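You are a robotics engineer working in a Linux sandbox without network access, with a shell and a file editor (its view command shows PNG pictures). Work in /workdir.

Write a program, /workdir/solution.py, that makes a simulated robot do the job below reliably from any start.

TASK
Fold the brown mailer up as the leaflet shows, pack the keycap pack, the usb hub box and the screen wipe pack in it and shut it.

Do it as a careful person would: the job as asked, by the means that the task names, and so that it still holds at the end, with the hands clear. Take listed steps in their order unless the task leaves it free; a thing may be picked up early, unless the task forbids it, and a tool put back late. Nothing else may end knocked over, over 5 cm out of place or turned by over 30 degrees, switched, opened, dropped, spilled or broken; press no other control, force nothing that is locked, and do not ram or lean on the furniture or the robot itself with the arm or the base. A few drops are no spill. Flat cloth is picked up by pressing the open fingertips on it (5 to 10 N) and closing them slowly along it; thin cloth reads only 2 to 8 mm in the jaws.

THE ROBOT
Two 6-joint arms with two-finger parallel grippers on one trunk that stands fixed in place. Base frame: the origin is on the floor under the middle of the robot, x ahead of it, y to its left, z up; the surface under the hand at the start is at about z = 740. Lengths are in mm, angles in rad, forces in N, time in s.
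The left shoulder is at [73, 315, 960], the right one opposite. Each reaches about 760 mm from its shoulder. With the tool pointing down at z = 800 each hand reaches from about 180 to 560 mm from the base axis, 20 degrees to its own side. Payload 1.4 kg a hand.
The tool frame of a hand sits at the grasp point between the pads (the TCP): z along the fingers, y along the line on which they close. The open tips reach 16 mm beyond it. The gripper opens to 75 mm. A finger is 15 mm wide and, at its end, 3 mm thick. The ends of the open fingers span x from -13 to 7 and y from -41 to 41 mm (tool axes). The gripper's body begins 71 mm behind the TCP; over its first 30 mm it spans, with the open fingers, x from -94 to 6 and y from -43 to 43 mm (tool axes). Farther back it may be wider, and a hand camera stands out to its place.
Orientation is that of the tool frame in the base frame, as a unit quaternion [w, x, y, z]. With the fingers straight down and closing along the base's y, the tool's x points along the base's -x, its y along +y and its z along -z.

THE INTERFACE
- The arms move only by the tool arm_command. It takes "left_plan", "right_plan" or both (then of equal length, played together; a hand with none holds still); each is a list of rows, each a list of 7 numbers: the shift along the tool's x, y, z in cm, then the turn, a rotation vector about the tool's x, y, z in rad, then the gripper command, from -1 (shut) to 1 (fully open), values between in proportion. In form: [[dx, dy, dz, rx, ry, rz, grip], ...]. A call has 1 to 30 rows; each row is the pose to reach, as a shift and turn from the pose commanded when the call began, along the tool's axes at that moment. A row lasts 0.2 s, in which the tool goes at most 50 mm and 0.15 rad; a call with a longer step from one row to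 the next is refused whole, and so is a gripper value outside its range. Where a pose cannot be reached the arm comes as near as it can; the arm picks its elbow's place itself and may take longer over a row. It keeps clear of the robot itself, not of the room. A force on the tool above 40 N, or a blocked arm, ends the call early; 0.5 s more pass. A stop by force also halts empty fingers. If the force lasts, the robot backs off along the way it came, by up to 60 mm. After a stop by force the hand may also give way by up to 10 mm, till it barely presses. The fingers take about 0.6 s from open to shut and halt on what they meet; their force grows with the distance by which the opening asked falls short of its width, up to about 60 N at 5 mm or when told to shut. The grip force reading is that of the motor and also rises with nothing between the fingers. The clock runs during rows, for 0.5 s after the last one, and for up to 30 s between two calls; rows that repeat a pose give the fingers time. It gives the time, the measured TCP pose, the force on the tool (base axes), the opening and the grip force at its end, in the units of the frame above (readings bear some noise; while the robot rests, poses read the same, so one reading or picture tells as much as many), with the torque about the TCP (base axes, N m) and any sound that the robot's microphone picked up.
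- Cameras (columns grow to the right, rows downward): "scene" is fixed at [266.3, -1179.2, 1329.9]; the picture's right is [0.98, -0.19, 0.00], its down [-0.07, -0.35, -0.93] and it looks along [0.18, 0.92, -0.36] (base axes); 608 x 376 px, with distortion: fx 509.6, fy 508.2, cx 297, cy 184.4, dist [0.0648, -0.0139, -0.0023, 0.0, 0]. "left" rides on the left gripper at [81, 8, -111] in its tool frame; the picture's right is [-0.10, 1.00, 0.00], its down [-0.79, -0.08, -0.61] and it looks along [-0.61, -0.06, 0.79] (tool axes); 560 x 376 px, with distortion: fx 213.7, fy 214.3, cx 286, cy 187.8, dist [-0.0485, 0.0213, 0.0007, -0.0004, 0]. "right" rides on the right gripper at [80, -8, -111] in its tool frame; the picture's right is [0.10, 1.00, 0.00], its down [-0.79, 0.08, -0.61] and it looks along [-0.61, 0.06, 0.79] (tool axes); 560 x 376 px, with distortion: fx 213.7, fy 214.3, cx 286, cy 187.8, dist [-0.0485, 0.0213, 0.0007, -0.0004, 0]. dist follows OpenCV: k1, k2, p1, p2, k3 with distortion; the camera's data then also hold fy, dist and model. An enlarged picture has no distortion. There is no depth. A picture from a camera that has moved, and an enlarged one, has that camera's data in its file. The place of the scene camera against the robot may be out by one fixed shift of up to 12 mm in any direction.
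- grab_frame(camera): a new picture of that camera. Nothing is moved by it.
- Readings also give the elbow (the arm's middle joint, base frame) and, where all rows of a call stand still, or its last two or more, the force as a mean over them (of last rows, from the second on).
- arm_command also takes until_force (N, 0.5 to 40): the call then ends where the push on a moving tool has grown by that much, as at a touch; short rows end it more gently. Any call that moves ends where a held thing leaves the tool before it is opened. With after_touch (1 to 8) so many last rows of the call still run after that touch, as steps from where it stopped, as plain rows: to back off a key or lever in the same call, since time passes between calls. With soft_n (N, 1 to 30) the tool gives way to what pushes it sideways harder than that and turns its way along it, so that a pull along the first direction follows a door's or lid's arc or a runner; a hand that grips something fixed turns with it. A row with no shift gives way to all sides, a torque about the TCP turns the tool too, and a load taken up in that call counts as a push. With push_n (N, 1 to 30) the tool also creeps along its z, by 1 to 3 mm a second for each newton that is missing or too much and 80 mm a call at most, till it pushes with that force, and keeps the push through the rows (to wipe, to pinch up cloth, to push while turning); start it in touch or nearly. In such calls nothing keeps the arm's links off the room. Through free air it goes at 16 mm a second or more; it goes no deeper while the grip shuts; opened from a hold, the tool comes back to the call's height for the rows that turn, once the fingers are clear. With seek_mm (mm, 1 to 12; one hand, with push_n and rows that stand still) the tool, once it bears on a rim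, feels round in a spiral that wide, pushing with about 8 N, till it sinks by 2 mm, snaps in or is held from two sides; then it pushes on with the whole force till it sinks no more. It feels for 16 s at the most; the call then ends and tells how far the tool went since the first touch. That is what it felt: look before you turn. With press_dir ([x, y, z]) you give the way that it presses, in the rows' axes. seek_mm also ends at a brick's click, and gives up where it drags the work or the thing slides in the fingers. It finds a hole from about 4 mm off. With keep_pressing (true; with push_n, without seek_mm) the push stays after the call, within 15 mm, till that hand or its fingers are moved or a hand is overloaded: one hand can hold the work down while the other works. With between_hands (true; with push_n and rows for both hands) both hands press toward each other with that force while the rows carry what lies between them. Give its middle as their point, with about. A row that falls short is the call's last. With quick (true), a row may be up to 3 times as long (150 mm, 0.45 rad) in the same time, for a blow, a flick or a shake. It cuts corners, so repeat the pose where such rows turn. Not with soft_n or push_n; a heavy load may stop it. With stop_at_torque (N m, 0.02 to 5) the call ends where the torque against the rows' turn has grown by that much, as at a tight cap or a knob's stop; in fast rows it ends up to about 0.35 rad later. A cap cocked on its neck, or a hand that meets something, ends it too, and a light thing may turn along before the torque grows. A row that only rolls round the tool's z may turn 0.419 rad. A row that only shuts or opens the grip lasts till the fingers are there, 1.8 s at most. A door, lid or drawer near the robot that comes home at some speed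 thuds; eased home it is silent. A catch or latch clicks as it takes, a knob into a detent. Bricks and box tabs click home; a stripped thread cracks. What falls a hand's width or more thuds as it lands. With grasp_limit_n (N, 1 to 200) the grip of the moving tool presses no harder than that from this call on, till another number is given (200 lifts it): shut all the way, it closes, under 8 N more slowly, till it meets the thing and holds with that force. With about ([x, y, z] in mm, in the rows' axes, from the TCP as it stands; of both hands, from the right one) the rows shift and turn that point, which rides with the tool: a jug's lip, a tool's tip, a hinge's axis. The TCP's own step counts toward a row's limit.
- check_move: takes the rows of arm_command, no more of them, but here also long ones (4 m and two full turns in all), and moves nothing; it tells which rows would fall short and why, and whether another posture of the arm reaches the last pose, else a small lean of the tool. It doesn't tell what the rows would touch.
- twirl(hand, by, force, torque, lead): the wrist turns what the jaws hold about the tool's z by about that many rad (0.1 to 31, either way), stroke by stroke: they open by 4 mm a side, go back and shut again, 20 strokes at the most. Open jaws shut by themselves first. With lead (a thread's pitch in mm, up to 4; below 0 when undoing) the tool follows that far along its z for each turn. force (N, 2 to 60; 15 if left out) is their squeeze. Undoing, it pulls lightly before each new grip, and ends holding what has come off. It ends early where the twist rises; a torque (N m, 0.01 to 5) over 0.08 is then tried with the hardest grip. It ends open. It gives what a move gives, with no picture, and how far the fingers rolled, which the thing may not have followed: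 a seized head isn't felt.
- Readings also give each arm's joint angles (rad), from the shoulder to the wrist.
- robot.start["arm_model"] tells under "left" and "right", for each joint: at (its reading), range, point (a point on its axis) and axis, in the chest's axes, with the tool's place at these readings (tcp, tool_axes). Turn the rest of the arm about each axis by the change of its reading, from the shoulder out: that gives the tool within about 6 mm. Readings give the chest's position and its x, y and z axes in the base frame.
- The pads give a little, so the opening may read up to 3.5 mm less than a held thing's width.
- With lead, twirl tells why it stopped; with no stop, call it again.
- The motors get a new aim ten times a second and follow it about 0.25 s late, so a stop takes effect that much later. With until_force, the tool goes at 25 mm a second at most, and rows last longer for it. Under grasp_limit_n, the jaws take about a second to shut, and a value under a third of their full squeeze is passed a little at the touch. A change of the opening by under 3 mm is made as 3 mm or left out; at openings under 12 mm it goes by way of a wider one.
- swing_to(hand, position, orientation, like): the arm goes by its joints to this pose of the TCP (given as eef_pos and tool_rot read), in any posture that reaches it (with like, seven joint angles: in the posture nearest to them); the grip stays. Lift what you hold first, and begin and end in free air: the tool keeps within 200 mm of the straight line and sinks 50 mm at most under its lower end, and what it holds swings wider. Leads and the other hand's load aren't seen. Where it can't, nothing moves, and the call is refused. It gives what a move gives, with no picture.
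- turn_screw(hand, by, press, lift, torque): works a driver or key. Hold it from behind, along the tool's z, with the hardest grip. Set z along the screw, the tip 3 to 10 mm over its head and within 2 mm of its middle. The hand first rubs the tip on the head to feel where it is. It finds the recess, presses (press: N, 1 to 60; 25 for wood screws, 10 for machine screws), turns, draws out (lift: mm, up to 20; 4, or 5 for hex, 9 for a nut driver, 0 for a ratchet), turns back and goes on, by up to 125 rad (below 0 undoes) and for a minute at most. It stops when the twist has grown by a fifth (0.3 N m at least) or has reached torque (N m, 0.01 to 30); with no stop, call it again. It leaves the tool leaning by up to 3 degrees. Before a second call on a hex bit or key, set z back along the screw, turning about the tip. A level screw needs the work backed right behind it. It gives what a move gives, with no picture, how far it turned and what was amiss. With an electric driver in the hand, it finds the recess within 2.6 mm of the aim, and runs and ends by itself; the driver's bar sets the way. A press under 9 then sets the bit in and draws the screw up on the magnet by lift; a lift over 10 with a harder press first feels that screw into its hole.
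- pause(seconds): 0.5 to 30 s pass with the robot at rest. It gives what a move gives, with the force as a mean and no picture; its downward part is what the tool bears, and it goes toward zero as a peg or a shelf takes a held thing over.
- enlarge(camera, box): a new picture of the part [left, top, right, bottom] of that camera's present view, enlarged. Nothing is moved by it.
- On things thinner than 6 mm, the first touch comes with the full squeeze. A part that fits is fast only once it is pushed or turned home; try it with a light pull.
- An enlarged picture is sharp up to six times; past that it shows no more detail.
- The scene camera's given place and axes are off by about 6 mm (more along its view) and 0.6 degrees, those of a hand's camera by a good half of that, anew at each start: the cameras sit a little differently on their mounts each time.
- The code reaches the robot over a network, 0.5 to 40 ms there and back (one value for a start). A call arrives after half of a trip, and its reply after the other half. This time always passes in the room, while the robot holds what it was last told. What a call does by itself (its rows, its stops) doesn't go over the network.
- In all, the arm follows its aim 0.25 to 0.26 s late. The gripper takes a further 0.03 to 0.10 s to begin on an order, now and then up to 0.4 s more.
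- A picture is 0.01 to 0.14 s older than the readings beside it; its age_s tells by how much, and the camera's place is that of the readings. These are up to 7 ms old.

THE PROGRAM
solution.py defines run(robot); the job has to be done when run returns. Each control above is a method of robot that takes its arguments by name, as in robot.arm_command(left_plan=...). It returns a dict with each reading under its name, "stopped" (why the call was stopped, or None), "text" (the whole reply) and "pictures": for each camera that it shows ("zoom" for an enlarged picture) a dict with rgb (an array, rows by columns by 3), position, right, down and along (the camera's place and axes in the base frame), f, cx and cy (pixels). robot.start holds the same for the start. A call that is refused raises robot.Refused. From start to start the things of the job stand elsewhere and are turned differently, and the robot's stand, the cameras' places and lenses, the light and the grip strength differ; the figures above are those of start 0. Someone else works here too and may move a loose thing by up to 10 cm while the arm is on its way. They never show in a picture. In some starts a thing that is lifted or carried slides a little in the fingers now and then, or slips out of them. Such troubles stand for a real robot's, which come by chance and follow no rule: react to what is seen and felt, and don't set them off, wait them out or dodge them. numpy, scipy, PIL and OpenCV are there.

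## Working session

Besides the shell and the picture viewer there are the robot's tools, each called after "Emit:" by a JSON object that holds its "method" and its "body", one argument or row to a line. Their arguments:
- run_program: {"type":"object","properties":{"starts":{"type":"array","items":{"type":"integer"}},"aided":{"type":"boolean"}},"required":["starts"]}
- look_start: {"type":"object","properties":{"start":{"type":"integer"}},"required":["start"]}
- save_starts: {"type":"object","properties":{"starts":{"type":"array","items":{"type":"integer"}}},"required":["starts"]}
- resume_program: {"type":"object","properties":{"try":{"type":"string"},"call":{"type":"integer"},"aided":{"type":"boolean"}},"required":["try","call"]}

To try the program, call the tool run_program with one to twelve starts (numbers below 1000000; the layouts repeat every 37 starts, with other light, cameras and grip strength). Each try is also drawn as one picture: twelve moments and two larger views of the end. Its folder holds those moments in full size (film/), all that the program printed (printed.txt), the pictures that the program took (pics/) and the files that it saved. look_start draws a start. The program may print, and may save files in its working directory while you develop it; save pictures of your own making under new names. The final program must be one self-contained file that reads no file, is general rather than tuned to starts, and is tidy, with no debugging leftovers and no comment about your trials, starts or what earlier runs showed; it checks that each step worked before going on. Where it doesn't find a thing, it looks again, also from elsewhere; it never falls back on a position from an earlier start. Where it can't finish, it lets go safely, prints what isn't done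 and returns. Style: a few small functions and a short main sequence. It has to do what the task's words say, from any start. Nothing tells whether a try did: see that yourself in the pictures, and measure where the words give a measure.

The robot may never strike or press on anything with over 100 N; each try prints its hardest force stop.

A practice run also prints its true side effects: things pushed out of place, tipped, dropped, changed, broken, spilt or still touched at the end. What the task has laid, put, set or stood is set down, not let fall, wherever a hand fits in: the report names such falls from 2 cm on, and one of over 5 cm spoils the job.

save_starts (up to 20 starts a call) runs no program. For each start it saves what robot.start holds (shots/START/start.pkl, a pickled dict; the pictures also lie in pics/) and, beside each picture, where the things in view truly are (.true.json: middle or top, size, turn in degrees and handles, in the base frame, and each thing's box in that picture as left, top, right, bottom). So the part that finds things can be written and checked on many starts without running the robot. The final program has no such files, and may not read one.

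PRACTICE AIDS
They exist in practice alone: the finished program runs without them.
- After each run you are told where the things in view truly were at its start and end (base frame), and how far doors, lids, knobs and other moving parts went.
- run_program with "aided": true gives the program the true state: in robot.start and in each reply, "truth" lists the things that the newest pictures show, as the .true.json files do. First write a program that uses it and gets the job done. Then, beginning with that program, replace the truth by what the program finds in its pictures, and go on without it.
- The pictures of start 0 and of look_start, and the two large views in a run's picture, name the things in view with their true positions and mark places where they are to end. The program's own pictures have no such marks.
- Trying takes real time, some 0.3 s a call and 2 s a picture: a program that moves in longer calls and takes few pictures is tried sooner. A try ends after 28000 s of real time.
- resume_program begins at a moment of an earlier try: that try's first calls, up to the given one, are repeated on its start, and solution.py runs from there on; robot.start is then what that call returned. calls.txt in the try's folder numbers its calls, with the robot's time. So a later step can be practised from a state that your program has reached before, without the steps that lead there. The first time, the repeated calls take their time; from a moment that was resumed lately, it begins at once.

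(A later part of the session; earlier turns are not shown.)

```bash
cd /workdir && cat src/steps.py
```

```text
# ------------------------------------------------------------------ folding

SPRING_BACK = .58  # the share of its deepest fold that a crease keeps, about
DWELL = 12  # seconds for which a fold is held so that it sets
SIDE_LOOKOUT = (-20, 235, 95), (70, 35, 0)
# v, z, roll, opening and push of the inner finger as it takes a side wall over and down
ROLL_PATH = ((120, 92, 30, 75, -1, 0), (80, 100, 20, 75, -1, -.5), (55, 90, 18, 75, -1, -1.5), (42, 68, 15, 75, 0, -2),
             (46, 45, 8, 54, 1, -1.5), (50, 25, 3, 48, 1, 0), (58, 13, 0, 40, 0, 0), (70, 13, 0, 27, 0, 0), (80, 14, 0, 16, 0, 0))
# angles of the lid and of its tuck flap, and the push on the flap and along it, as the lid comes down
SHUT_PATH = ((5, 90, 3.3, 0, 40), (16, 93, 3.3, .5), (27, 96, 3.3, .8), (38, 102, 3.3, 1.4), (49, 108, 3.3, 1.9),
             (57, 109, 3.3, 1.9), (63, 109, 3, 1.9), (69, 106, 2.5, 1.9))


def overfold(hand, crease, fold, least, first, most, place=LOOKOUT):
    """Folds a crease farther and farther past its place till it springs back to no less than `least`."""
    folds, top = hand.job.mailer.folds, first
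    for _ in range(4):
        if folds[crease] >= least:
            return
        fold(top)
        folds[crease] = SPRING_BACK * top
        hand.look(crease, place=place)
        if folds[crease] < .4 * top:
            break
        top = min(most, top * (least + 3) / folds[crease])
    if folds[crease] < least - 4:
        raise Trouble(f"the {crease} crease stays at {folds[crease]:.0f} degrees")


def at_back(hand, angle, bend=1.0, inward=1.0, out=0):
    """The open fingers astride the lid's wing, the far one behind it, as the back wall stands at this angle."""
    def by_angle(*values):
        return np.interp(angle, (10, 40, 80, 100, 125, 155), values)
    lean, along = by_angle(-2, 8, 20, 15, 5, 5), angle + 4 * bend
    slope, overlap = max(lean, angle + 7 * bend - 90), min(16, 70 * sin(min(hand.job.mailer.folds["back"], 90)) - 4)
    edge = folded(("wing", LEFT), (216.3 + out, 100 + .37 * out, 0), 4 * bend, 7 * bend, angle)
    edge += overlap * np.array([sin(slope), 0, -cos(slope)])
    point = edge + (folded("lid", (152, 79, -2), 7, angle) - edge) * by_angle(0, 0, 0, 0, 1, 1)
    inward, onward = by_angle(5, 3, 1.5, 1.5, 1, 0) * inward, by_angle(1.5, 1.5, 1.2, 1.2, 1.8, 4.5) * bend
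    du, dz = arc_push(along, inward, onward)
    return hand.at(point, (by_angle(62, 65, 85, 95, 107, 107), by_angle(36, 36, 42, 48, 56, 56), -lean), 70,
                   (du, -inward * by_angle(.37, .2, 0, 0, 0, 0), dz), 1)


def arc_push(angle, inward, onward):
    """Level and upward part of a push toward the hinge of a panel at this angle and around it."""
    return -inward * cos(angle) - onward * sin(angle), onward * cos(angle) - inward * sin(angle)


def pry(hand, at_edge, inward, onward, top):
    """Lifts a flat panel by a finger pad pressed on its edge, and holds it up so that it then stays off the table."""
    hand.travel(at_edge(0, 0, 0, 10).but((0, 0, 25)))
    hand.go(at_edge(0, 0, 0, 8), at_edge(0, 0, -3, 8), step=5)
    hand.trim[2] = (hand.tip() - hand.aim.tip)[2]
    hand.go(at_edge(0, 0, -.5, 8), at_edge(0, 2, -1, 0), *[at_edge(0, 4, -1, 0)] * 2, step=5)
    way = unit(hand.aim.push * (1, 1, 0))
    hand.trim += way * np.clip((hand.tip() - hand.aim.tip) @ way, 0, 8)
    hand.go(*[at_edge(0, *push, 0) for push in ((1.5, -4), (1.5, -4), (inward, -4), (inward, -2), (inward, 0))])
    hand.go(*[at_edge(angle, inward, onward * min(1, angle / 12), 0) for angle in np.linspace(2, top, 8)], step=4)
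    hand.job.wait(8)
    hand.go(at_edge(.75 * top, inward, onward, 0), at_edge(.55 * top, inward / 2, 0, 0), at_edge(.5 * top, 0, 0, 0),
            at_edge(.5 * top, 0, 0, 18), step=5)


def lift_back(hand):
    def at_edge(angle, inward, onward, out, pitch=None):
        bend = min(.65 * angle, 10)
        edge = folded(("wing", LEFT), (216.3 + out, 100 + .37 * out, 0), .6 * bend, bend, angle) + (0, 0, 3)
        du, dz = arc_push(angle + bend / 2, inward, onward)
        return hand.at(edge, (66, pitch or least_pitch, 5, min(angle + bend, 32)), 66, (du, -.37 * inward, dz), 1)
    least_pitch = next((pitch for pitch in (26, 30, 34) if hand.reaches(at_edge(0, 0, 0, 10, pitch).but((0, 0, 25)))), 38)
    pry(hand, at_edge, 5, 1.2, 42)
    hand.job.mailer.folds["back"] = 18
    hand.look("back")


def push_back(hand, top):
    """Takes the lid's wing between the open fingers and pushes the back wall up to this angle."""
    rest = hand.job.mailer.folds["back"]
    hand.travel(at_back(hand, .88 * rest, 0, 0, 30).but((0, 0, 40 * cos(rest))))
    hand.go(at_back(hand, .88 * rest, 0, 0, 20), at_back(hand, .88 * rest, 0, 0), *[at_back(hand, rest, 0)] * 2,
            *[at_back(hand, angle) for angle in np.linspace(rest + 10, top, 10)], step=9)


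def fold_back(hand, top):
    push_back(hand, top)
    hand.follow(*[at_back(hand, top)] * 3, most=10)
    hand.job.wait(DWELL)
    hand.trim[:] = 0
    hand.go(*[at_back(hand, angle) for angle in np.linspace(top, .72 * top, 6)], at_back(hand, .6 * top, .3, 0),
            at_back(hand, .5 * top, 0, 0, 5), at_back(hand, .5 * top, 0, 0, 40), step=10)


def raise_back(job):
    """Raises the back wall half way, so that the lid is clear of the table."""
    hand, folds = job.hand(LEFT), job.mailer.folds
    place_mailer(job, job.first_site)
    with hand.other.holding((-5, 35, 6), (90, 28, -12), (2, 0, -20)):
        if folds["back"] < 5:
            lift_back(hand)
        if folds["back"] < 5:
            raise Trouble("the lid did not come off the table")
        overfold(hand, "back", lambda top: fold_back(hand, top), 33, 72, 74)


def stand_back(job):
    hand = job.hand(LEFT)
    with hand.other.holding((0, 178, 6), (90, 35, 0), (0, 0, -20), 70, 70):
        overfold(hand, "back", lambda top: fold_back(hand, top), 82, 149, 153)


def at_front(hand, angle, inward, onward, out, overlap):
    """The open fingers astride the front wall's edge, the near one `overlap` behind it."""
    lean = np.interp(angle, (100, 140), (-10, -18))
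    slope, (du, dz) = max(lean, angle - 90), arc_push(angle, inward, onward)
    point = folded("front", (-119 - out, 42, 0), angle) - overlap * np.array([sin(slope), 0, cos(slope)])
    return hand.at(point, (90, np.interp(angle, (20, 90), (25, 38)), lean), 36, (-du, 0, dz), -1)


def tip_up(hand):
    """Lifts the blank by its upright lid while the front wall is held flat, which bends that wall's crease."""
    def on_wing(rise, pull=0.0):
        return hand.at((113 * cos(rise) - 48, 96, 120 + 113 * sin(rise)), (90, 45, 0), 0, (0, 0, pull))
    push_back(hand, 80)
    hand.go(*[on_wing(9)] * 4, *[on_wing(rise, 3) for rise in range(12, 65, 4)], step=9)
    hand.job.wait(8)
    hand.go(on_wing(45, 2), on_wing(35, 1), on_wing(25))
    hand.go(*[at_back(hand, angle, bend, 0, out).but(hand.job.mailer.axes @ (-8, 0, 38))
              for angle, bend, out in ((80, .5, 0), (65, 0, 0), (60, 0, 5), (60, 0, 45))])
    hand.job.mailer.folds.update(front=20, back=42)


def fold_front(hand, top):
    def at_wall(angle, inward=1, onward=1.0, out=0):
        return at_front(hand, angle, inward * np.interp(angle, (20, 60, 100), (7, 2, 0)),
                        onward * np.interp(angle, (20, 125, 150), (4, 3.5, 7)), out, min(12, 62 * sin(rest) - 3))
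    rest = hand.job.mailer.folds["front"]
    hand.travel(at_front(hand, rest, 0, 0, 16, 0).but((0, 0, 15)))
    hand.go(at_wall(rest, 0, 0, 10), at_wall(rest, 0, 0), at_wall(rest, 1, 0), at_wall(rest, 1, .25), step=5)
    hand.go(*[at_wall(angle) for angle in np.linspace(rest + 10, top, 12)], step=4)
    hand.job.wait(DWELL)
    hand.go(*[at_wall(angle, 0, .25) for angle in np.linspace(top, .6 * top, 6)],
            at_wall(.48 * top, 0, 0, 2), at_wall(.5 * top, 0, 0, 35), step=6)


def stand_front(job):
    hand, folds = job.hand(RIGHT), job.mailer.folds
    place_mailer(job, job.site)
    if folds["front"] < 12:
        with hand.holding((-71, 15, 6), (90, 28, -12), (0, 0, -22)):
            tip_up(hand.other)
        hand.look("front", "back")
    if folds["front"] < 12:
        raise Trouble("the front wall did not come off the table")
    with hand.other.holding((22, 25, 6), (75, 30, 22), (-5, 0, -22)):
        overfold(hand, "front", lambda top: fold_front(hand, top), 79, 141, 144)


def holding_front(hand):
    return hand.holding((-56.5, 55, 43), (90, 35, 0), (0, 0, -18), 44, aside=-58 * cos(hand.job.mailer.folds["front"]))


def fold_ear(hand, end, name):
    """Sweeps an ear inward with the shut fingers; `end` is 1 at the back and -1 at the front."""
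    def at_ear(angle, reach=37, z=None):
        point = (end * (57.5 - reach * sin(angle) + 5 * cos(angle)), 90 + reach * cos(angle) + 5 * sin(angle),
                 z or np.interp(angle, (50, 110), (25, 33)))
        return hand.at(point, (11, np.interp(angle, (10, 100), (10, 50)), 41) if end > 0 else (90, 50, 0))
    hand.travel(at_ear(50, 75, 100), *[at_ear(angle, 75, 45) for angle in (50, 10, -35)])
    hand.follow(*map(at_ear, np.linspace(-35, 151 + 7 * end, 12)))
    hand.job.wait(DWELL)
    hand.go(*map(at_ear, (125, 105, 85, 60)), at_ear(50, 75, 50), at_ear(50, 75, 100), step=10)
    hand.job.mailer.folds[name, hand.side] = 85


def fold_ears(job, side):
    hand, folds = job.hand(side), job.mailer.folds
    with holding_front(hand.other):
        for end, name in ((1, "back ear"), (-1, "front ear")):
            if folds[name, side] < 45:
                fold_ear(hand, end, name)
        hand.look(("back ear", side), ("front ear", side))
        if min(folds["back ear", side], folds["front ear", side]) < 45:
            raise Trouble("an ear still sticks out")


def nudge_back(hand):
    """Pushes the back wall upright again by the lid's wing."""
    hand.travel(*[hand.at(point, (90, 55, 0)) for point in ((20, 170, 130), (112, 170, 125))])
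    hand.go(*[hand.at(point, (90, 55, 0)) for point in ((112, 120, 125), (48, 120, 130), (80, 120, 130), (80, 170, 130),
                                                        (20, 170, 150))], step=12)
    hand.look("back")


def lift_side(hand):
    def at_edge(angle, inward, onward, out):
        reach = 63.4 + out
        return hand.at((-5, 160 + reach * cos(angle), 4.5 + reach * sin(angle)), (0, 28, 8 + angle / 3), 50,
                       (0, *arc_push(angle, inward, onward * np.interp(angle, (20, 50), (.55, 1)))), 1)
    pry(hand, at_edge, 4, 1.8, 60)
    hand.job.mailer.folds["top", hand.side] = 22
    hand.look(("top", hand.side), place=SIDE_LOOKOUT)


def side_edge(hand, angle):
    """The free edge of the hand's side wall when its outer wall stands at this angle."""
    folds = hand.job.mailer.folds
    return folded(("inner", LEFT), (-5, 224.5, 0), folds["inner", hand.side], folds["top", hand.side], angle)


def roll_side(hand):
    """Gets the shut fingers under the side wall's edge and rolls it up, over the ears and down into the box."""
    def under_edge(angle, inward=1, onward=1, out=0):
        slope = max(63, angle + folds["top", hand.side])
        point = side_edge(hand, angle) + (0, 3 + out, 0) - overlap * np.array([0, cos(slope), sin(slope)])
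        return hand.at(point, (0, 35, 38), 0, (0, *arc_push(angle, inward, onward)))
    folds = hand.job.mailer.folds
    rest = folds["outer", hand.side]
    overlap = min(18, side_edge(hand, rest)[2] - 5)
    hand.travel(under_edge(rest + 10, 0, 0, 25).but((0, 0, 20)))
    hand.go(under_edge(rest, 0, 0, 15), under_edge(rest, 0, 0), under_edge(rest, 1, 0), step=5)
    hand.go(*[under_edge(angle) for angle in (15, 30, 45) if angle > rest],
            *[hand.at((np.interp(z, (25, 88), (12, 5)), v, z), (0, 40, roll), width, (0, *push), -1)
              for v, z, roll, width, *push in ROLL_PATH], step=5)


def latch_side(hand):
    """Closes the double wall without clamping it and presses its top with the palm; tells whether the tabs clicked."""
    def astride(z, width, force=0):
        return hand.at((16, 89.8 - max(0, width - 10) / 4, z), (0, 44, 0), width).but(push=(0, 0, -force), up=63)
    width, forces, clicked = 11.0, [16, 22, 26], False
    for _ in range(10):
        hand.go(*[astride(22, 16)] * 2, *[astride(22, width)] * 4, step=4)
        if abs(hand.width - 10.2) > 1:
            width = np.clip(width + (10.2 - hand.width) / 2, 9.5, 13)
            continue
        clicked = "click" in hand.go(*[astride(15, width, force) for force in np.linspace(0, forces[0], 8)],
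                                     astride(15, width, forces.pop(0)), astride(16, width, 8), astride(22, width), step=3)
        if clicked or not forces:
            break
    hand.go(astride(21, 30), astride(40, 30), astride(90, 30).but(hand.job.mailer.axes @ (-50, 0, 0)))
    return clicked


def fold_side(job, side):
    hand, folds = job.hand(side), job.mailer.folds
    with holding_front(hand.other):
        if folds["back"] < 84:
            nudge_back(hand)
        if side_edge(hand, folds["outer", side])[2] < 12:
            lift_side(hand)
        if side_edge(hand, folds["outer", side])[2] < 12:
            raise Trouble("the side wall did not come off the table")
        roll_side(hand)
        folds.update({(name, side): 90 for name in ("outer", "top", "inner", "front ear", "back ear")}, front=90, back=89)
        if not latch_side(hand):
            raise Trouble("the tabs did not click")


def fold_tuck(job):
    """Pinches the tuck flap from the side and rolls it over, which also leans the lid back."""
    def at_flap(angle, lid, width=0, v=58):
        return hand.at(folded("tuck", (247.5, v, 1.5), angle, lid, 89), (90, 65, 0, angle + lid - 1), width)

    def fold(top):
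        rest, lid, end = folds["tuck"], folds["lid"], .57 * top
        hand.travel(at_flap(rest, lid, 40, 150).but((-50, 0, 20)), at_flap(rest, lid, 40, 110))
        hand.follow(at_flap(rest, lid, 40, 90), at_flap(rest, lid, 40), step=10)
        hand.go(*[at_flap(rest, lid)] * 3,
                *[at_flap(angle, min(0, (angle - 30) / (top - 30) * (74 - top))) for angle in np.linspace(rest, top, 12)])
        job.wait(5)
        hand.go(*[at_flap(*each) for each in np.linspace((top, 74 - top), (end, -18), 5)],
                *[at_flap(end, -18, 30)] * 2, at_flap(end, -18, 30, 130))
    hand, folds = job.hand(LEFT), job.mailer.folds
    with holding_front(hand.other):
        overfold(hand, "tuck", fold, 57, 115, 130)


def fold_wing(job, side):
    """Sweeps a wing of the lid inward and squeezes it against the lid."""
    def at_wing(angle, push=0.0, reach=43):
        point = folded(("wing", LEFT), (161.6, 82.3 + reach, -2.5), angle, folds["lid"] + 2 * push * cos(angle), 90)
        return hand.at(point, (88, 60, 0, folds["lid"] - 2), 50, (-push * cos(angle), -push * sin(angle), 0), -1)

    def squeeze(gap):
        return hand.at(folded("lid", (161.6, 48, 0), folds["lid"], 90), (88, 60, 0, folds["lid"] - 2), gap, finger=1)

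    def fold(top):
        rest = folds["wing", side]
        hand.travel(at_wing(60, 0, 110), at_wing(rest - 20, 0, 80))
        hand.follow(at_wing(rest - 25), *[at_wing(angle, min(3, (angle - rest) / 5)) for angle in np.linspace(rest + 5, 125, 7)],
                    most=15)
        hand.trim[:] = 0
        hand.go(squeeze(35), squeeze(25), *[squeeze(12)] * 2, step=6)
        job.wait(.5 + (top - 150) / 2)
        hand.go(squeeze(25), squeeze(35), at_wing(125, 1), at_wing(105, .5), at_wing(80), at_wing(60, 0, 60), at_wing(50, 0, 110))
    hand, folds = job.hand(side), job.mailer.folds
    with holding_front(hand.other):
        overfold(hand, ("wing", side), fold, 86, 150, 180, FRONT_LOOKOUT)


# ------------------------------------------------------ packing and shutting

def put_in(job, pack, v):
    """Lays the pack in the box, `v` to the left of its middle."""
    def at_place(z, back=0):
        aim = hand.at((4, v * hand.side, z), (0, min(pitch, 36), -13 * np.sign(v) * hand.side))
        return aim.but(-back * aim.axes[:, 2])
    height, end = (7, 15) if v else (11, 22)
    job.look()
    hand, pitch = take(job, pack, PACKING_PITCHES, height)
    hand.go(hand.aim.but((0, 0, 40)), step=10)
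    hand.trim[:] = 0
    hand.go(hand.at((-50, 190, 100), (0, min(pitch, 36), 0)), at_place(end + 25, 85), at_place(end + 25, 45), step=16)
    hand.follow(at_place(end + 12, 20), at_place(end + 8), at_place(end + 3), at_place(end), most=6)
    release(hand, 6)
    hand.go(*[at_place(*each).but(width=hand.aim.width) for each in ((end, 30), (end + 10, 110))])


def shut(job):
    """Pulls the lid down by its tuck flap, which is kept bent so that it goes in behind the front wall."""
    def at_flap(lid, tuck, inward=0.0, along=0.0, reach=38, off=0):
        tilt = max(0, lid - 25)
        point = folded("tuck", (229.5 + reach, 15, -off), tuck, lid, 91) + (0, 0, 3.5 * cos(tilt))
        push = (-inward * cos(lid + tuck) - along * cos(lid), 0, -inward * sin(lid + tuck) - along * sin(lid))
        return hand.at(point, (90, 30, 0, tilt), 46, push, -1)

    def on_lid(lid, tilt, force):
        return hand.at(folded("lid", (195.6, 15, 0), lid, 91) + (0, 0, 3.5), (90, 30, 0, tilt), 50, (0, 0, -force), 1)
    hand, folds = job.hand(LEFT), job.mailer.folds
    job.look()
    with hand.other.holding((-10, 91.5, 70), (0, 20, 33), (0, 0, -14)):
        lid, tuck = folds["lid"], folds["tuck"]
        hand.travel(hand.at((0, 170, 225), (90, 30, 0), 46), at_flap(lid, tuck, off=25))
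        hand.follow(at_flap(lid, tuck, reach=42, off=5), at_flap(lid, tuck, 1, 0, 42), at_flap(lid + 8, tuck + 15, 3, -.8, 41),
                    *[at_flap(*each) for each in SHUT_PATH], most=10)
        hand.trim[:] = 0
        hand.go(on_lid(70, 35, 2), on_lid(78, 15, 3), on_lid(87, -3, 3), step=4)
        press = hand.at((-30, 15, 69), (90, 30, 0), 20)
        hand.go(hand.aim.but((0, 0, 25)), press.but((0, 0, 30)), press, press.but(push=(0, 0, -5)), step=6)
        job.wait(DWELL)
        hand.go(press, press.but((0, 0, 40)), step=4)
    folds.update(lid=90, tuck=90)
    job.look("lid", place=LOW_LOOKOUT)
    if folds["lid"] < 85:
        raise Trouble("the lid stands open")


# ------------------------------------------------------------------ the job

def let_go(job):
    """Opens the fingers a little, draws both hands up and out, and gives them a known command again."""
    for hand in job.arms:
        hand.load = None
        hand.restart(hand.sent)
    for hand in sorted(job.arms, key=lambda hand: np.linalg.norm(hand.sent - hand.q)):
        aim = hand.aim.but(width=min(75, hand.width + 20))
        back = aim.but((0, 0, 15) - 60 * aim.axes[:, 2])
        if aim.tip[2] < TABLE + 190:
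            with suppress(Trouble):
                hand.go(aim, aim, back, hand.above(back, max(0, TABLE + 170 - back.tip[2])), grasp_limit_n=200)
        p, R = chain(hand.side, hand.sent)[:2]
        with suppress(job.robot.Refused):
            job.take(job.robot.swing_to(hand=hand.name, position=p.tolist(),
                                        orientation=np.roll(Rotation.from_matrix(R).as_quat(), 1).tolist()))
        hand.restart(hand.sent)


def attempt(job, step, *arguments):
    """Does a step; where it goes wrong, lets go, looks and begins it again."""
    for tries_left in (3, 2, 1, 0):
        try:
            if tries_left < 3 and step is not survey:
                job.look()
            return step(job, *arguments)
        except (Trouble, job.robot.Refused):
            let_go(job)
            if not tries_left:
                raise


def steps(job):
    wipes, keycaps, hub = job.packs
    return [("find the things", survey),
            *[("set the packs aside", make_room, pack) for pack in job.packs],
            ("raise the lid", raise_back),
            ("stand the front wall up", stand_front),
            ("stand the back wall up", stand_back),
            *[("fold the ears in", fold_ears, side) for side in (LEFT, RIGHT)],
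            *[("roll the side walls in", fold_side, side) for side in (RIGHT, LEFT)],
            ("fold the tuck flap", fold_tuck),
            *[("fold the lid's wings", fold_wing, side) for side in (LEFT, RIGHT)],
            *[(f"pack the {pack.name}", put_in, pack, v) for pack, v in ((wipes, -47), (keycaps, 49.5), (hub, 0))],
            ("shut the lid", shut)]
```

```bash
cd /workdir && cat src/see.py && cat dev.py && cat mk.sh s.sh l.sh && cat t17.py && cat dry.py && cat ed.py
```

```text
# ------------------------------------------------------------------ seeing

FINGER_OUTLINE = np.array([(-30, 1.2, -11), (-7, .3, 16), (6, .2, 16.9), (6, 3.3, 18.3), (6, 8.2, -9.5), (6, 25.5, -51)])


def grown(mask, size):
    return cv2.dilate(np.uint8(mask), np.ones((size, size))) > 0


def shrunk(mask, size):
    return ~grown(~mask, size)


class View:
    """A picture sorted by colour, and the place of its camera."""

    def __init__(self, picture):
        self.focal = np.array([picture["f"], picture.get("fy", picture["f"])])
        self.middle = np.array([picture["cx"], picture["cy"]])
        u, _, vt = np.linalg.svd(np.array([picture["right"], picture["down"], picture["along"]]).T)
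        self.eye, self.axes = np.array(picture["position"], float), u @ vt
        lens = np.r_[np.c_[np.diag(self.focal), self.middle], [[0, 0, 1]]]
        maps = cv2.initUndistortRectifyMap(lens, np.array(picture.get("dist", np.zeros(5)), float), None, lens,
                                           picture["rgb"].shape[1::-1], cv2.CV_32F)
        rgb = cv2.remap(np.float32(picture["rgb"]) + 2, *maps, cv2.INTER_LINEAR, borderMode=cv2.BORDER_REPLICATE)
        self.sort_colours(cv2.GaussianBlur(rgb, (0, 0), .7))

    def sort_colours(self, rgb):
        plain = rgb[rgb[..., 0] < 1.22 * rgb[..., 2]]
        black, light = np.percentile(plain[:, 1], (8, 60))
        white = np.median(plain[plain[:, 1] >= light], 0)
        rgb = rgb * (white[1] / white)
        self.grey, vivid = rgb.mean(2), np.ptp(rgb, axis=2)
        rg, gb = np.log(rgb[..., 0] / rgb[..., 1]), np.log(rgb[..., 1] / rgb[..., 2])
        hues = {"brown": (rg + gb > .27) & (gb < 2.8 * rg), "yellow": (gb > .55) & (gb > 2.8 * rg) & (rg > 0),
                "green": (rg < -.22) & (gb > .05), "blue": (rg < -.15) & (gb < -.25)}
        cores = {name: shrunk(hue & (vivid > 8), 2) for name, hue in hues.items()}
        cores["brown"] &= ~grown(shrunk(cores["yellow"], 3), 9)
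        strong = vivid > .45 * cv2.dilate(vivid, np.ones((7, 7)))
        self.masks = {name: core | (grown(core, 5) & strong) for name, core in cores.items()}
        dark = (self.grey < 2.2 * black) & ~cores["brown"]
        self.masks["robot"] = grown(shrunk(dark, 6), 10)
        self.masks["brown"] |= dark & grown(cores["brown"], 9)
        self.background = ~np.any(list(self.masks.values()), 0)

    def project(self, points):
        d = (points - self.eye) @ self.axes
        return self.middle + self.focal * d[..., :2] / np.maximum(d[..., 2:], 1)

    def silhouette(self, faces):
        """How much of each pixel these polygons cover."""
        height, width = self.grey.shape
        canvas = np.zeros((2 * height, 2 * width), np.uint8)
        for face in faces:
            if ((face - self.eye) @ self.axes[:, 2]).min() < 10:
                face = np.linspace(face, np.roll(face, -1, 0), 20, axis=1).reshape(-1, 3)
                face = face[(face - self.eye) @ self.axes[:, 2] > 10]
            if len(face):
                cv2.fillPoly(canvas, [np.int32(self.project(face) * 32 + 8.5)], 255, shift=4)
        return cv2.resize(canvas, (width, height), interpolation=cv2.INTER_AREA) / np.float32(255)


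class Fit:
    """Fits the numbers of a model, which gives polygons for them, to what has one colour in some views."""

    def __init__(self, views, colour, model, expected, spreads):
        self.model, self.expected, self.spreads = model, np.array(expected, float), np.array(spreads, float)
        self.x, self.views = self.expected.copy(), views
        self.seen = [np.float32(view.masks[colour] & ~(view.masks["robot"] & (colour == "brown"))) for view in views]
        self.known = [seen + view.background for view, seen in zip(views, self.seen)]

    def misfit(self, x, coarse):
        faces, parts = self.model(x), [(x - self.expected) / self.spreads]
        for view, seen, known in zip(self.views, self.seen, self.known):
            image = (view.silhouette(faces) - seen) * known
            for _ in range(coarse):
                image = cv2.pyrDown(image) * 1.4
            parts.append(image.ravel())
        return np.concatenate(parts)

    def scan(self, index, values):
        trials = [np.where(np.arange(len(self.x)) == index, value, self.x) for value in (self.x[index], *values)]
        self.x = min(trials, key=lambda x: np.square(self.misfit(x, 2)).sum())

    def refine(self, levels):
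        for coarse in levels:
            steps = np.eye(len(self.x)) * .4 * 2 ** coarse
            slopes = np.array([self.misfit(self.x + step, coarse) - self.misfit(self.x - step, coarse) for step in steps])
            self.covariance = 4 * steps @ np.linalg.inv(slopes @ slopes.T) @ steps
            way = np.linalg.solve(slopes @ slopes.T, slopes @ self.misfit(self.x, coarse)) @ steps * 2
            self.x = min((self.x - share * way for share in (0, .5, 1, 2, 4)),
                         key=lambda x: np.square(self.misfit(x, coarse)).sum())
        return self.x

    def agreement(self):
        """The share of the model's outline along which the colour is seen to end, and the pixels that bear it out."""
        good = bad = 0
        for view, seen in zip(self.views, self.seen):
            shape = view.silhouette(self.model(self.x)) > .5
            inner, outer = shrunk(shape, 5) & ~shrunk(shape, 7), grown(shape, 7) & ~grown(shape, 5)
            good += seen[inner].sum()
            bad += view.background[inner].sum() + seen[outer].sum()
        return good / (good + bad + 20)


def locate(thing, views):
    """Puts the thing where it best fits a patch of its colour on the table; tells whether there is one."""
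    best = least = .7
    for view in views:
        _, _, stats, middles = cv2.connectedComponentsWithStats(np.uint8(view.masks[thing.colour]))
        for patch in 1 + np.argsort(-stats[1:, 4])[:3]:
            ray = view.axes @ np.r_[(middles[patch] - view.middle) / view.focal, 1]
            x, y, _ = view.eye + ray * (TABLE + 8 - view.eye[2]) / min(ray[2], -.01)
            area = view.silhouette(thing.moved((x, y, 0)).faces()).sum()
            if not (150 < x < 800 and abs(y) < 720 and .25 * area < stats[patch, 4] < 2.5 * area):
                continue
            fit = Fit([view], thing.colour, lambda place: thing.moved(place).faces(), (x, y, 0), (200, 200, 500))
            size = int(np.log2(area) / 2) - 2
            fit.refine([size] * 3)
            fit.scan(2, range(-90, 90, 12))
            fit.refine(np.repeat(range(size, 0, -1), 2))
            if fit.agreement() > best:
                best = fit.agreement()
                thing.put(*fit.x)
    return best > least


def fit_mount(picture, p, R, width):
    """The hand camera's place and turn in the tool frame, from the outline of the open fingers."""
    view = View(picture)
    eye, axes = R.T @ (view.eye - p), R.T @ view.axes
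    outline = FINGER_OUTLINE + [0, width / 2, 0]
    shares = [np.linspace(*s) for s in ((.1, .8, 6), (.15, .7, 5), (.4, .6, 5), (.15, .85, 8), (.1, .7, 10))]
    rim = np.array([(a + (b - a) * s, unit(b - a)) for a, b, some in zip(outline, outline[1:], shares) for s in some])
    points, along = np.vstack([rim, rim * [1, -1, 1]]).transpose(1, 0, 2)

    def pixels(nudge, where=points):
        view.eye, view.axes = eye + nudge[:3], rotation(nudge[3:] / 200) @ axes
        return view.project(where)
    nudge = np.zeros(6)
    for reach in (10, 6, 3, 2):
        out = unit((pixels(nudge, points + along / 5) - pixels(nudge))[:, ::-1] * np.repeat([(1, -1), (-1, 1)], len(rim), 0))
        found, rise = steepest_rise(np.log(view.grey + 8) * 50 if reach > 2 else view.grey, pixels(nudge), out, reach)
        nudge = least_squares(lambda x: np.r_[((pixels(x) - found) * out).sum(1)[rise > 6], x[:3] / 10, x[3:] / 4.7],
                              nudge, loss="cauchy", f_scale=max(.5, reach / 5)).x
    return np.r_[eye + nudge[:3], rotvec(rotation(nudge[3:] / 200) @ axes)]


def steepest_rise(image, pixels, ways, reach):
    """Where the image rises most steeply within `reach` pixels along each way, and by how much."""
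    steps = np.arange(-reach - 1, reach + 1.01, .25)
    values = map_coordinates(image.T, (pixels + steps[:, None, None] * ways).T, order=1, mode="nearest")
    rises, steps = values[:, 8:] - values[:, :-8], steps[4:-4]
    best = rises.max(1)
    weights = np.clip(rises - .6 * best[:, None], 0, None) * (abs(steps - steps[rises.argmax(1), None]) < 2) + 1e-9
    offsets = weights @ steps / weights.sum(1)
    return pixels + offsets[:, None] * ways, best * (abs(offsets) < reach - .3)
# ---- development harness
import pickle, base64, traceback, time, sys, types, io, zlib
np.set_printoptions(precision=1,suppress=True,linewidth=200)
NAME={'front wall':'front','back wall':'back','lid':'lid','tuck flap':'tuck'};SHORT=dict(front='F',back='B',lid='Lid',tuck='T')
for _s,_k in((1,'left'),(-1,'right')):
    for _a,_b,_c in(('front ear','front ear','fe'),('back ear','back ear','be'),('outer wall','outer','o'),('wall top','top','t'),('inner wall','inner','i'),('lid wing','wing','w')): NAME[_k+' '+_a]=(_b,_s);SHORT[_b,_s]=_k[0]+_c
def true_mailer(T,fresh):
    m=T['brown mailer'];an=[np.radians(m['yaw']+90)]
    for k,o in(('front wall',90),('back wall',-90),('left outer wall',0),('right outer wall',180)):
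        if k in fresh and 'fake' not in T[k]: an+=[np.arctan2(T[k]['axis'][1],T[k]['axis'][0])-np.radians(o)]*2
    r=Mailer(*m['centre'][:2],np.degrees(np.angle(np.exp(2j*np.array(an)).sum())/2));r.folds.update({v:float(T[k]['now']) for k,v in NAME.items() if k in T});return r
def I(x): return str(np.round(x).astype(int).tolist()).replace(',','')
class Spy:
    def __init__(s,r):
        s.r=r;s.start=r.start;s.Refused=r.Refused;s.n=0;s.f=open('out.txt','w');s.T={};s.fresh=set();s.log=[];s.marks={};s.tag='';s.kw={};s.job=None;s.last=r.start;s.old={};s.moves=[];s.looks=[]
        s.seen(r.start)
        if 'scene' in r.start.get('pictures',{}): s.scene={k:v for k,v in r.start['pictures']['scene'].items() if k!='rgb'}
    def seen(s,r):
        if r.get('truth'):
            d={t['name'].replace('brown mailer ',''):t for t in r['truth']};s.T.update(d);s.fresh=set(d)
            for w,sg in(('back',1),('front',-1)):
                for sd,k in((1,'left'),(-1,'right')):
                    if w+' wall' not in d and f'{k} {w} ear' in d:
                        a=np.array(d[f'{k} {w} ear']['axis'])*sd;s.T[w+' wall']=dict(s.T.get(w+' wall',{}),now=np.degrees(np.arctan2(a[2]*sg,np.hypot(*a[:2])*np.sign(a[0]))),fake=1);s.fresh.add(w+' wall')
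    def P(s,*a): print(*a,file=s.f,flush=True)
    def __getattr__(s,name):
        def call(**kw):
            r=getattr(s.r,name)(**kw);s.n+=1;s.seen(r);s.kw=kw
            if 't' in r and 'left_width' in r: s.last=r
            if r.get('stopped'): s.P('! STOPPED',s.n,r['stopped'][:110])
            for l in r['text'].split('\n'):
                if name=='arm_command' and l.strip() and not l.startswith(('t:','left_','right_','left joints','right joints','chest','stopped','truth','stops so')): s.P('!',s.n,l[:200])
            for k,p in (r.get('pictures') or {}).items():
                if name in('grab_frame','enlarge'): s.log.append(dict(n=s.n,tag=s.tag,cam=kw['camera'],pic={**p,'rgb':cv2.imencode('.png',p['rgb'])[1]},T=dict(s.T),fresh=s.fresh,state=s.state()))
            return r
        return call
    def state(s):
        if s.job is None: return
        s.job.robot=None;b=zlib.compress(pickle.dumps(s.job));s.job.robot=s;return b
    def mark(s,name): s.marks[name]=dict(n=s.n,state=s.state(),scene=s.scene,T=dict(s.T))
    def zoom(s,P,half,tag=''):
        c=s.scene;d=np.array(P)-c['position'];z=d@c['along'];s.tag=tag
        x=c['cx']+c['f']*(d@c['right'])/z;y=c['cy']+c['f']*(d@c['down'])/z;h=c['f']*half/z
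        s.enlarge(camera='scene',box=[int(v) for v in(max(0,x-1.6*h),max(0,y-h),min(608,x+1.6*h),min(376,y+h))]);s.tag=''
    def new(s,k,v):
        r='' if s.old.get(k)==v else v;s.old[k]=v;return r
    def place(s,x,y,turn):
        a,b=getattr(s.job,'gauge',(Thing(),Thing()));return np.r_[b.world(a.local(np.array([x,y,740])))[:2],turn-a.place[2]+b.place[2]]
    def packs(s):
        o='';m=s.job.mailer
        for p in s.job.packs:
            if p.name in s.fresh:
                t=s.T[p.name];q=s.place(*t['centre'][:2],t['yaw'])
                if s.new(p.name,str((t['centre'],t['yaw'],t.get('tilt')))): o+=f" {p.name[:3]}{I(m.local(np.r_[q[:2],t['centre'][2]]))}{(q[2]-m.place[2]+90)%180-90:.0f}/{t.get('tilt')}"
        return o
    def st(s,tag=''):
        b=s.job;m=b.mailer
        o=f"{tag} #{s.n} "+' '.join(s.new(a.name,f"{a.name[0].upper()}{I(m.local(a.tip()))}e{I(m.axes.T@(a.tip()-a.aim.tip))}w{a.width:.{int(7<a.width<13)}f}"+(f"f{s.last[a.name+'_contact_force'][2]:.0f}" if a.name+'_plan' in s.kw and s.last[a.name+'_contact_force'][2]>8 else '')) for a in b.arms)
        if 'brown mailer' in s.fresh: t=s.T['brown mailer'];o+=s.new('M',f" M{I(s.place(*true_mailer(s.T,s.fresh).place)-m.place)}"+(f"/{t.get('tilt')}" if t.get('tilt') else ''))
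        o+=' '+' '.join(s.new(k,f"{SHORT[NAME[k]]}={round(s.T[k]['now'])}") for k in sorted(s.fresh) if k in NAME and (abs(s.T[k]['now'])>1.6 or k in s.old))
        s.P('   '+' '.join((o+s.packs()).split()))
def _wrap(cls,name,after):
    f=getattr(cls,name)
    def g(*a,**k):
        try: return f(*a,**k)
        finally: after(*a,**k)
    setattr(cls,name,g)
def _caller():
    f=sys._getframe(2)
    while f.f_code.co_name in('g','fine','go','travel','follow','<genexpr>','<lambda>'): f=f.f_back
    return f.f_code.co_name
def _went(b,ways,step=8,**k):
    f=sys._getframe(2)
    if f.f_code.co_name=='follow' and _caller() not in FINE: pass
    elif step<30 or _caller() not in('look','search','survey','inspect','slide','holding'): S.st(_caller())
    for a in ways:
        if not a.aim.push.any(): S.moves.append((a.side,step,_caller(),a.q,a.wanted,a.command,a.drive))
def _agree(f,_=Fit.agreement): S.agree=_(f);return S.agree
def _looked(b,*c,hands=(),**k):
    m=b.mailer;o=f"look {len(hands) and hands[0].name[0]} #{S.n} {I(m.place)} a={S.agree:.2f}"
    t=true_mailer(S.T,S.fresh) if S.T else None
    if t: o+=f" err{m.place-S.place(*t.place)}"
    for n,a in m.folds.items():
        if S.new(('est',n),f'{a:.1f}') not in('','0.0') or (t and abs(t.folds[n]-a)>8): o+=f" {SHORT[n]}={a:.0f}"+(f"({t.folds[n]:.0f})" if t else '')
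    S.P(' '+' '.join(o.split()));S.looks.append((S.n,c,len(hands) or 2))
def _locate(th,views,_=locate):
    r=_(th,views);t=S.T.get(th.name);o=''
    if t and r: e=th.place-S.place(*t['centre'][:2],t['yaw']);e[2]=(e[2]+90)%180-90;o=f'err{e}'
    S.P(f' locate #{S.n}',th.name[:6],r,I(th.place),o);return r
def hooks():
    global locate,let_go
    def let_go(b,_=let_go):
        e=sys.exc_info()[1]
        if e: S.P('== RETRY',repr(e),[f'{f.name}:{f.lineno}' for f in traceback.extract_tb(e.__traceback__) if f.name not in('g','fine','go','play','attempt')]);S.zoom(b.mailer.world((0,0,80)),200,'fail')
        _(b)
    def fine(b,ways,step=8,_=Body.go,**k):
        name=_caller()
        if name not in FINE or step==30: return _(b,ways,step,**k)
        t=''
        for aims in list(zip(*ways.values())):
            if t: S.st(' .')
            t+=_(b,{a:[x] for a,x in zip(ways,aims)},step,**k)
        return t
    Body.go=fine
    _wrap(Body,'go',_went);_wrap(Body,'follow',lambda *a,**k:S.st(_caller()));_wrap(Body,'wait',lambda b,t:t>1 and S.st('wait'));_wrap(Job,'look',_looked);Fit.agreement=_agree;locate=_locate
    _wrap(Arm,'learn',lambda a,m,c,_:S.P('  learn',a.name,m*np.repeat([1,1000],3),np.sqrt(np.diag(c))*np.repeat([1,1000],3),round(S.agree,2)))
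class Unp(pickle.Unpickler):
    def find_class(s,m,n): return globals()[n] if not m.startswith(('numpy','builtins','copyreg')) and n in globals() else super().find_class(m,n)
def loads(b): return Unp(io.BytesIO(zlib.decompress(b))).load()
_m=types.ModuleType('sol');sys.modules['sol']=_m
for _k,_v in list(globals().items()):
    if isinstance(_v,type) and _v.__module__==Spy.__module__ and _v is not Spy: setattr(_m,_k,_v);_v.__module__='sol'
FIRST,LAST,TRIES,FINE=0,99,4,()
def run(robot):
    global S
    S=Spy(robot);hooks()
    try:
        if 'STATE' in globals():
            d=pickle.loads(base64.b64decode(STATE));b=loads(d['state']);b.robot=S;S.n=d['n'];S.scene=d['scene'];S.T={**d['T'],**S.T} if S.T else {}
        else: b=Job(S)
        S.job=b
        if 'test' in globals(): return test(b)
        for i,(name,step,*args) in list(enumerate(steps(b)))[FIRST:LAST+1]:
            S.mark(str(i));S.P(f'== {i} {name} call {S.n} t={S.last["t"]:.0f}')
            step(b,*args) if TRIES==1 else attempt(b,step,*args)
            if i==0 and S.T: b.gauge=(true_mailer(S.T,S.fresh),Thing(*b.mailer.place));S.P(' sites',I(b.first_site),I(b.site))
        S.mark(str(i+1));S.P(f'== END call {S.n} t={S.last["t"]:.0f}')
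    except Exception as e:
        S.P('== FAIL',repr(e),[f'{f.name}:{f.lineno}' for f in traceback.extract_tb(e.__traceback__) if f.name!='g']);S.zoom(S.job.mailer.world((0,0,80)),200,'fail')
    finally: pickle.dump(dict(log=S.log,marks=S.marks,moves=S.moves,looks=S.looks),open('log.pkl','wb'))
# sh mk.sh 'FIRST,LAST=..' [RUN MARK]
cat src/core.py src/model.py src/see.py src/job.py src/steps.py dev.py > solution.py
if [ -f "$1" ]; then cat $1; else echo "$1"; fi >> solution.py
if [ -n "$2" ]; then python3 -c "
import pickle,base64,glob,sys
f=glob.glob('runs/$2/log.pkl')[0];d=pickle.load(open(f,'rb'))['marks']['$3'];print(f,d['n'],file=sys.stderr)
print('FIRST=$3;STATE=',base64.b64encode(pickle.dumps(d)))" >> solution.py; fi
python3 -c "import ast;ast.parse(open('solution.py').read())"
# sh s.sh RUN : step summary
for d in runs/$1_*; do echo "# $d: $(grep -E '^== [0-9]' $d/out.txt | tail -1 | cut -c4-)"; awk '/^== [0-9]/{s=$2} /^(== [A-Z]|!)/{print "  " s, $0}' $d/out.txt | sed "s/Trouble//; s/'run:[0-9]*', 'attempt:[0-9]*', //; s/approached as far as the arm can//; s/== //; s/'//g" | cut -c1-170 | uniq -c | cut -c6-; done
# sh l.sh RUN [FROMSTEP] [TOSTEP]: compact log
for f in runs/$1*/out.txt; do awk -v a=${2:-0} -v b=${3:-99} '/^== [0-9]/{s=$2} s>=a&&s<=b' $f | grep -v "^   holding" | sed 's/^ *//; s/ #[0-9]*//' | cut -c1-150; done
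import sys;sys.argv=['','[]',0,0]
exec(open('dry.py').read())
def edge_profile(views,far):
    xs=np.arange(200,far,2.);ys=np.arange(-240,241,4.)
    grid=np.stack(np.broadcast_arrays(xs[:,None],ys,TABLE),-1);strips=[]
    for v in views:
        px=v.project(grid).transpose(2,0,1)
        strips.append(map_coordinates(np.where(shrunk(v.background,5),np.log(v.grey),np.nan).T,px,order=1,cval=np.nan))
    s=np.hstack(strips);d=s[4:]-s[:-4]
    n=(~np.isnan(d)).sum(1)
    return xs[2:-2],np.array([np.nanmedian(r) if k>20 else 0 for r,k in zip(d,n)]),n
for s in range(37):
    t=truth(s)['brown mailer'];m=Mailer(*t['centre'][:2],t['yaw']+90);st=pickle.load(open(f'shots/{s}/start.pkl','rb'));V=[]
    for c in('left','right'):
        v=View(st['pictures'][c]);centre=m.world((50,0,0));faces=[f-centre for f in m.faces()]
        fit=Fit([v],'brown',lambda x:[centre-x[:3]+f@rotation(x[3:]*.01) for f in faces],np.zeros(6),np.repeat([40,10],3));fit.refine((4,4,3,3,2,2,1,1))
        if fit.agreement()>.85: Rr=rotation(fit.x[3:]*.01);v.eye=centre+Rr@(v.eye-centre+fit.x[:3]);v.axes=Rr@v.axes;V.append(v)
    x,d,n=edge_profile(V,max(230,m.place[0]-60));a=abs(d);e=x[a>.035].max() if (a>.035).any() else 0
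    print(s,len(V),'edge',e,'peak',round(a[abs(x-e)<10].max(),2) if e else '','beyond',round(a[x>e+8].max(),3) if (x>e+8).any() else '',end=' | ')
# python3 dry.py 'starts' FIRST LAST : kinematic dry run with collision margins
import sys,inspect as insp
exec(open('ld.py').read())
import json,os
def truth(s):
    T={}
    for c in['scene','left','right']:
        for t in json.load(open(f'shots/{s}/pics/000_{c}.true.json'))['things']: T[t['name']]=t
    return T
TR=[];rows={1:[],-1:[]};adv=Arm.advance
def advance(s,aim):
    r=adv(s,aim);rows[s.side].append((s.wanted,aim));p,R=chain(s.side,r[0])[:2];TR.append(p[0]+R[0]@CAMERA-20*abs(R[0,1])-168 if (p+R@CAMERA)[2]<915 else 99);return r
Arm.advance=advance
eas=Arm.eased;EASE=[]
def eased(s,aim):
    r=eas(s,aim);EASE.append(np.degrees(np.linalg.norm(rotvec(r.axes@aim.axes.T))));return r
Arm.eased=eased
def panel_gap(Z,m):
    R,t=m.frames();best=(99,'','')
    for k,X in Z.items():
        if k=='finger' and not FAST: X=X[np.tile(_F[:,2]<-12,2)]
        for i,(n,pn) in enumerate(PANELS.items()):
            L=(X[:,:3]-t[i])@R[i];O=np.float32(pn[3]);near=(abs(L[:,2])<X[:,3]+8)&(L[:,:2]>O.min(0)-45).all(1)&(L[:,:2]<O.max(0)+45).all(1)
            for l,r in zip(L[near],X[near,3]):
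                g=np.hypot(max(0,-cv2.pointPolygonTest(O,(l[0],l[1]),True)),l[2])-r-1.5
                if g<best[0]: best=(round(g),k,n)
    return best
class Fake:
    Refused=KeyError
    def reading(s):
        r=dict(text='click',stopped=None)
        for a in b.arms:
            p,R=chain(a.side,a.wanted)[:2];q=Rotation.from_matrix(R).as_quat();w=a.aim.width
            if w==0 and any(f.f_code.co_name=='holding' for f,_ in traceback.walk_stack(sys._getframe())): w=2
            if w==0 and (a.load or any(f.f_code.co_name=='take' for f,_ in traceback.walk_stack(sys._getframe()))): w=CUR.size[1]
            r.update({a.name+'_eef_pos':p,a.name+'_tool_rot':[q[3],*q[:3]],a.name+'_width':w})
        return r
    def arm_command(s,**k):
        global FAST
        n=max(map(len,rows.values()));W={};fs=[];f=sys._getframe(1)
        while f: fs.append((f.f_code.co_name,f.f_lineno));f=f.f_back
        FAST='travel' in dict(fs)
        def bad(k,v,*x):
            if k not in W or v<W[k][0]: W[k]=(round(float(v),2),*x)
        for i in sorted(set(range(0,n,max(1,n//8)))|{n-1}) if ON else []:
            Z={}
            for a in b.arms:
                sd=a.side;q,aim=rows[sd][i] if rows[sd] else (a.wanted,a.aim);Z[sd]=spheres(sd,solve_joints(sd,aim.tip-TIP*aim.axes[:,2],aim.axes),aim.width)
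                if not rows[sd]: continue
                if joint_room(q)<.07: bad('room%d'%sd,joint_room(q),q.round(2).tolist(),i)
                for nm,X in Z[sd].items():
                    z=(X[:,2]-X[:,3]).min()-740
                    if nm!='finger' and z<20: bad('table',z,sd,nm)
                    g=(np.hypot(np.clip(X[:,0]-130,0,None),np.clip(abs(X[:,2]-870)-22,0,None))-X[:,3]).min()
                    if nm!='upper' and g<15: bad('platform',g,sd,nm)
                if len(sys.argv)>4: continue
                g=panel_gap(Z[sd],b.mailer)
                if g[0]<4 and (FAST or g[1]!='finger'): bad('panel',*g,sd,i)
            g=gap(Z[1],Z[-1])
            if g[0]<20: bad('arms',*g,i)
        if ON and TR and min(TR)<6: bad('trunk',min(TR))
        if ON and EASE and max(EASE)>1: bad('ease',-max(EASE),I(EASE))
        TR.clear();EASE.clear()
        ln=[f'{a}:{l}' for a,l in fs if a not in('go','play','travel','follow','<module>','<lambda>')][:3]
        if W and str(ln) not in SEEN: SEEN.add(str(ln));print(' ',*ln,n,W)
        rows[1].clear();rows[-1].clear();return s.reading()
    def pause(s,**k): return s.reading()
    def grab_frame(s,**k): return s.start
Hand.view=Hand.calibrate=lambda h:None
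def look(job,*c,hands=(),place=LOOKOUT):
    job.travel({h:[h.at(*place,frame=Thing(*np.clip(job.mailer.place,(290,-40,-8),(420,130,12))))] for h in hands or job.arms})
    if 'tuck' in c: job.mailer.folds['lid']=-13;job.mailer.folds['tuck']=60
Job.look=look
def locate(th,views):
    if not th.place.any(): t=T.get(th.name) or T['brown mailer'];th.put(*t['centre'][:2],t['yaw']+90*(th.name=='mailer'))
    return True
for st in eval(sys.argv[1]):
    SEEN=set();T=truth(st);S=Fake();S.start=pickle.load(open(f'shots/{st}/start.pkl','rb'));b=Job(S);print('start',st)
    for i,(name,step,*args) in list(enumerate(steps(b)))[:int(sys.argv[3])+1]:
        ON=i>=int(sys.argv[2]);CUR=args and args[0];p0=getattr(CUR,'place',None)
        if i==5 and os.environ.get('SITE'): b.site=np.array(eval(os.environ['SITE']),float);b.mailer.put(*b.site)
        try: step(b,*args)
        except Trouble as e: print('  TROUBLE',name,e,[f'{f.name}:{f.lineno}' for f in traceback.extract_tb(e.__traceback__)]);break
        if ON and p0 is not None and abs(CUR.place-p0)[:2].max()>1: print('  moved',CUR.name,I(p0),I(CUR.place))
import glob
def rep(a,b,n=1):
    hit=[f for f in glob.glob('src/*.py')+['dev.py'] if a in open(f).read()]
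    assert len(hit)==1,(a[:60],hit)
    s=open(hit[0]).read();assert n==0 or s.count(a)==n,(a[:60],s.count(a));open(hit[0],'w').write(s.replace(a,b))
def fn(name,text):
    """replace a top-level function or a method by text"""
    import ast
    hit=[]
    for f in glob.glob('src/*.py'):
        t=ast.parse(open(f).read())
        for n in t.body:
            for m,full in [(n,getattr(n,'name',''))]+([(m,n.name+'.'+getattr(m,'name','')) for m in n.body] if isinstance(n,ast.ClassDef) else []):
                if full==name: hit.append((f,min([m.lineno]+[d.lineno for d in m.decorator_list]),m.end_lineno))
    assert len(hit)==1,(name,hit)
    f,a,b=hit[0];L=open(f).read().split('\n');L[a-1:b]=text.strip('\n').split('\n') if text else [];open(f,'w').write('\n'.join(L))
```

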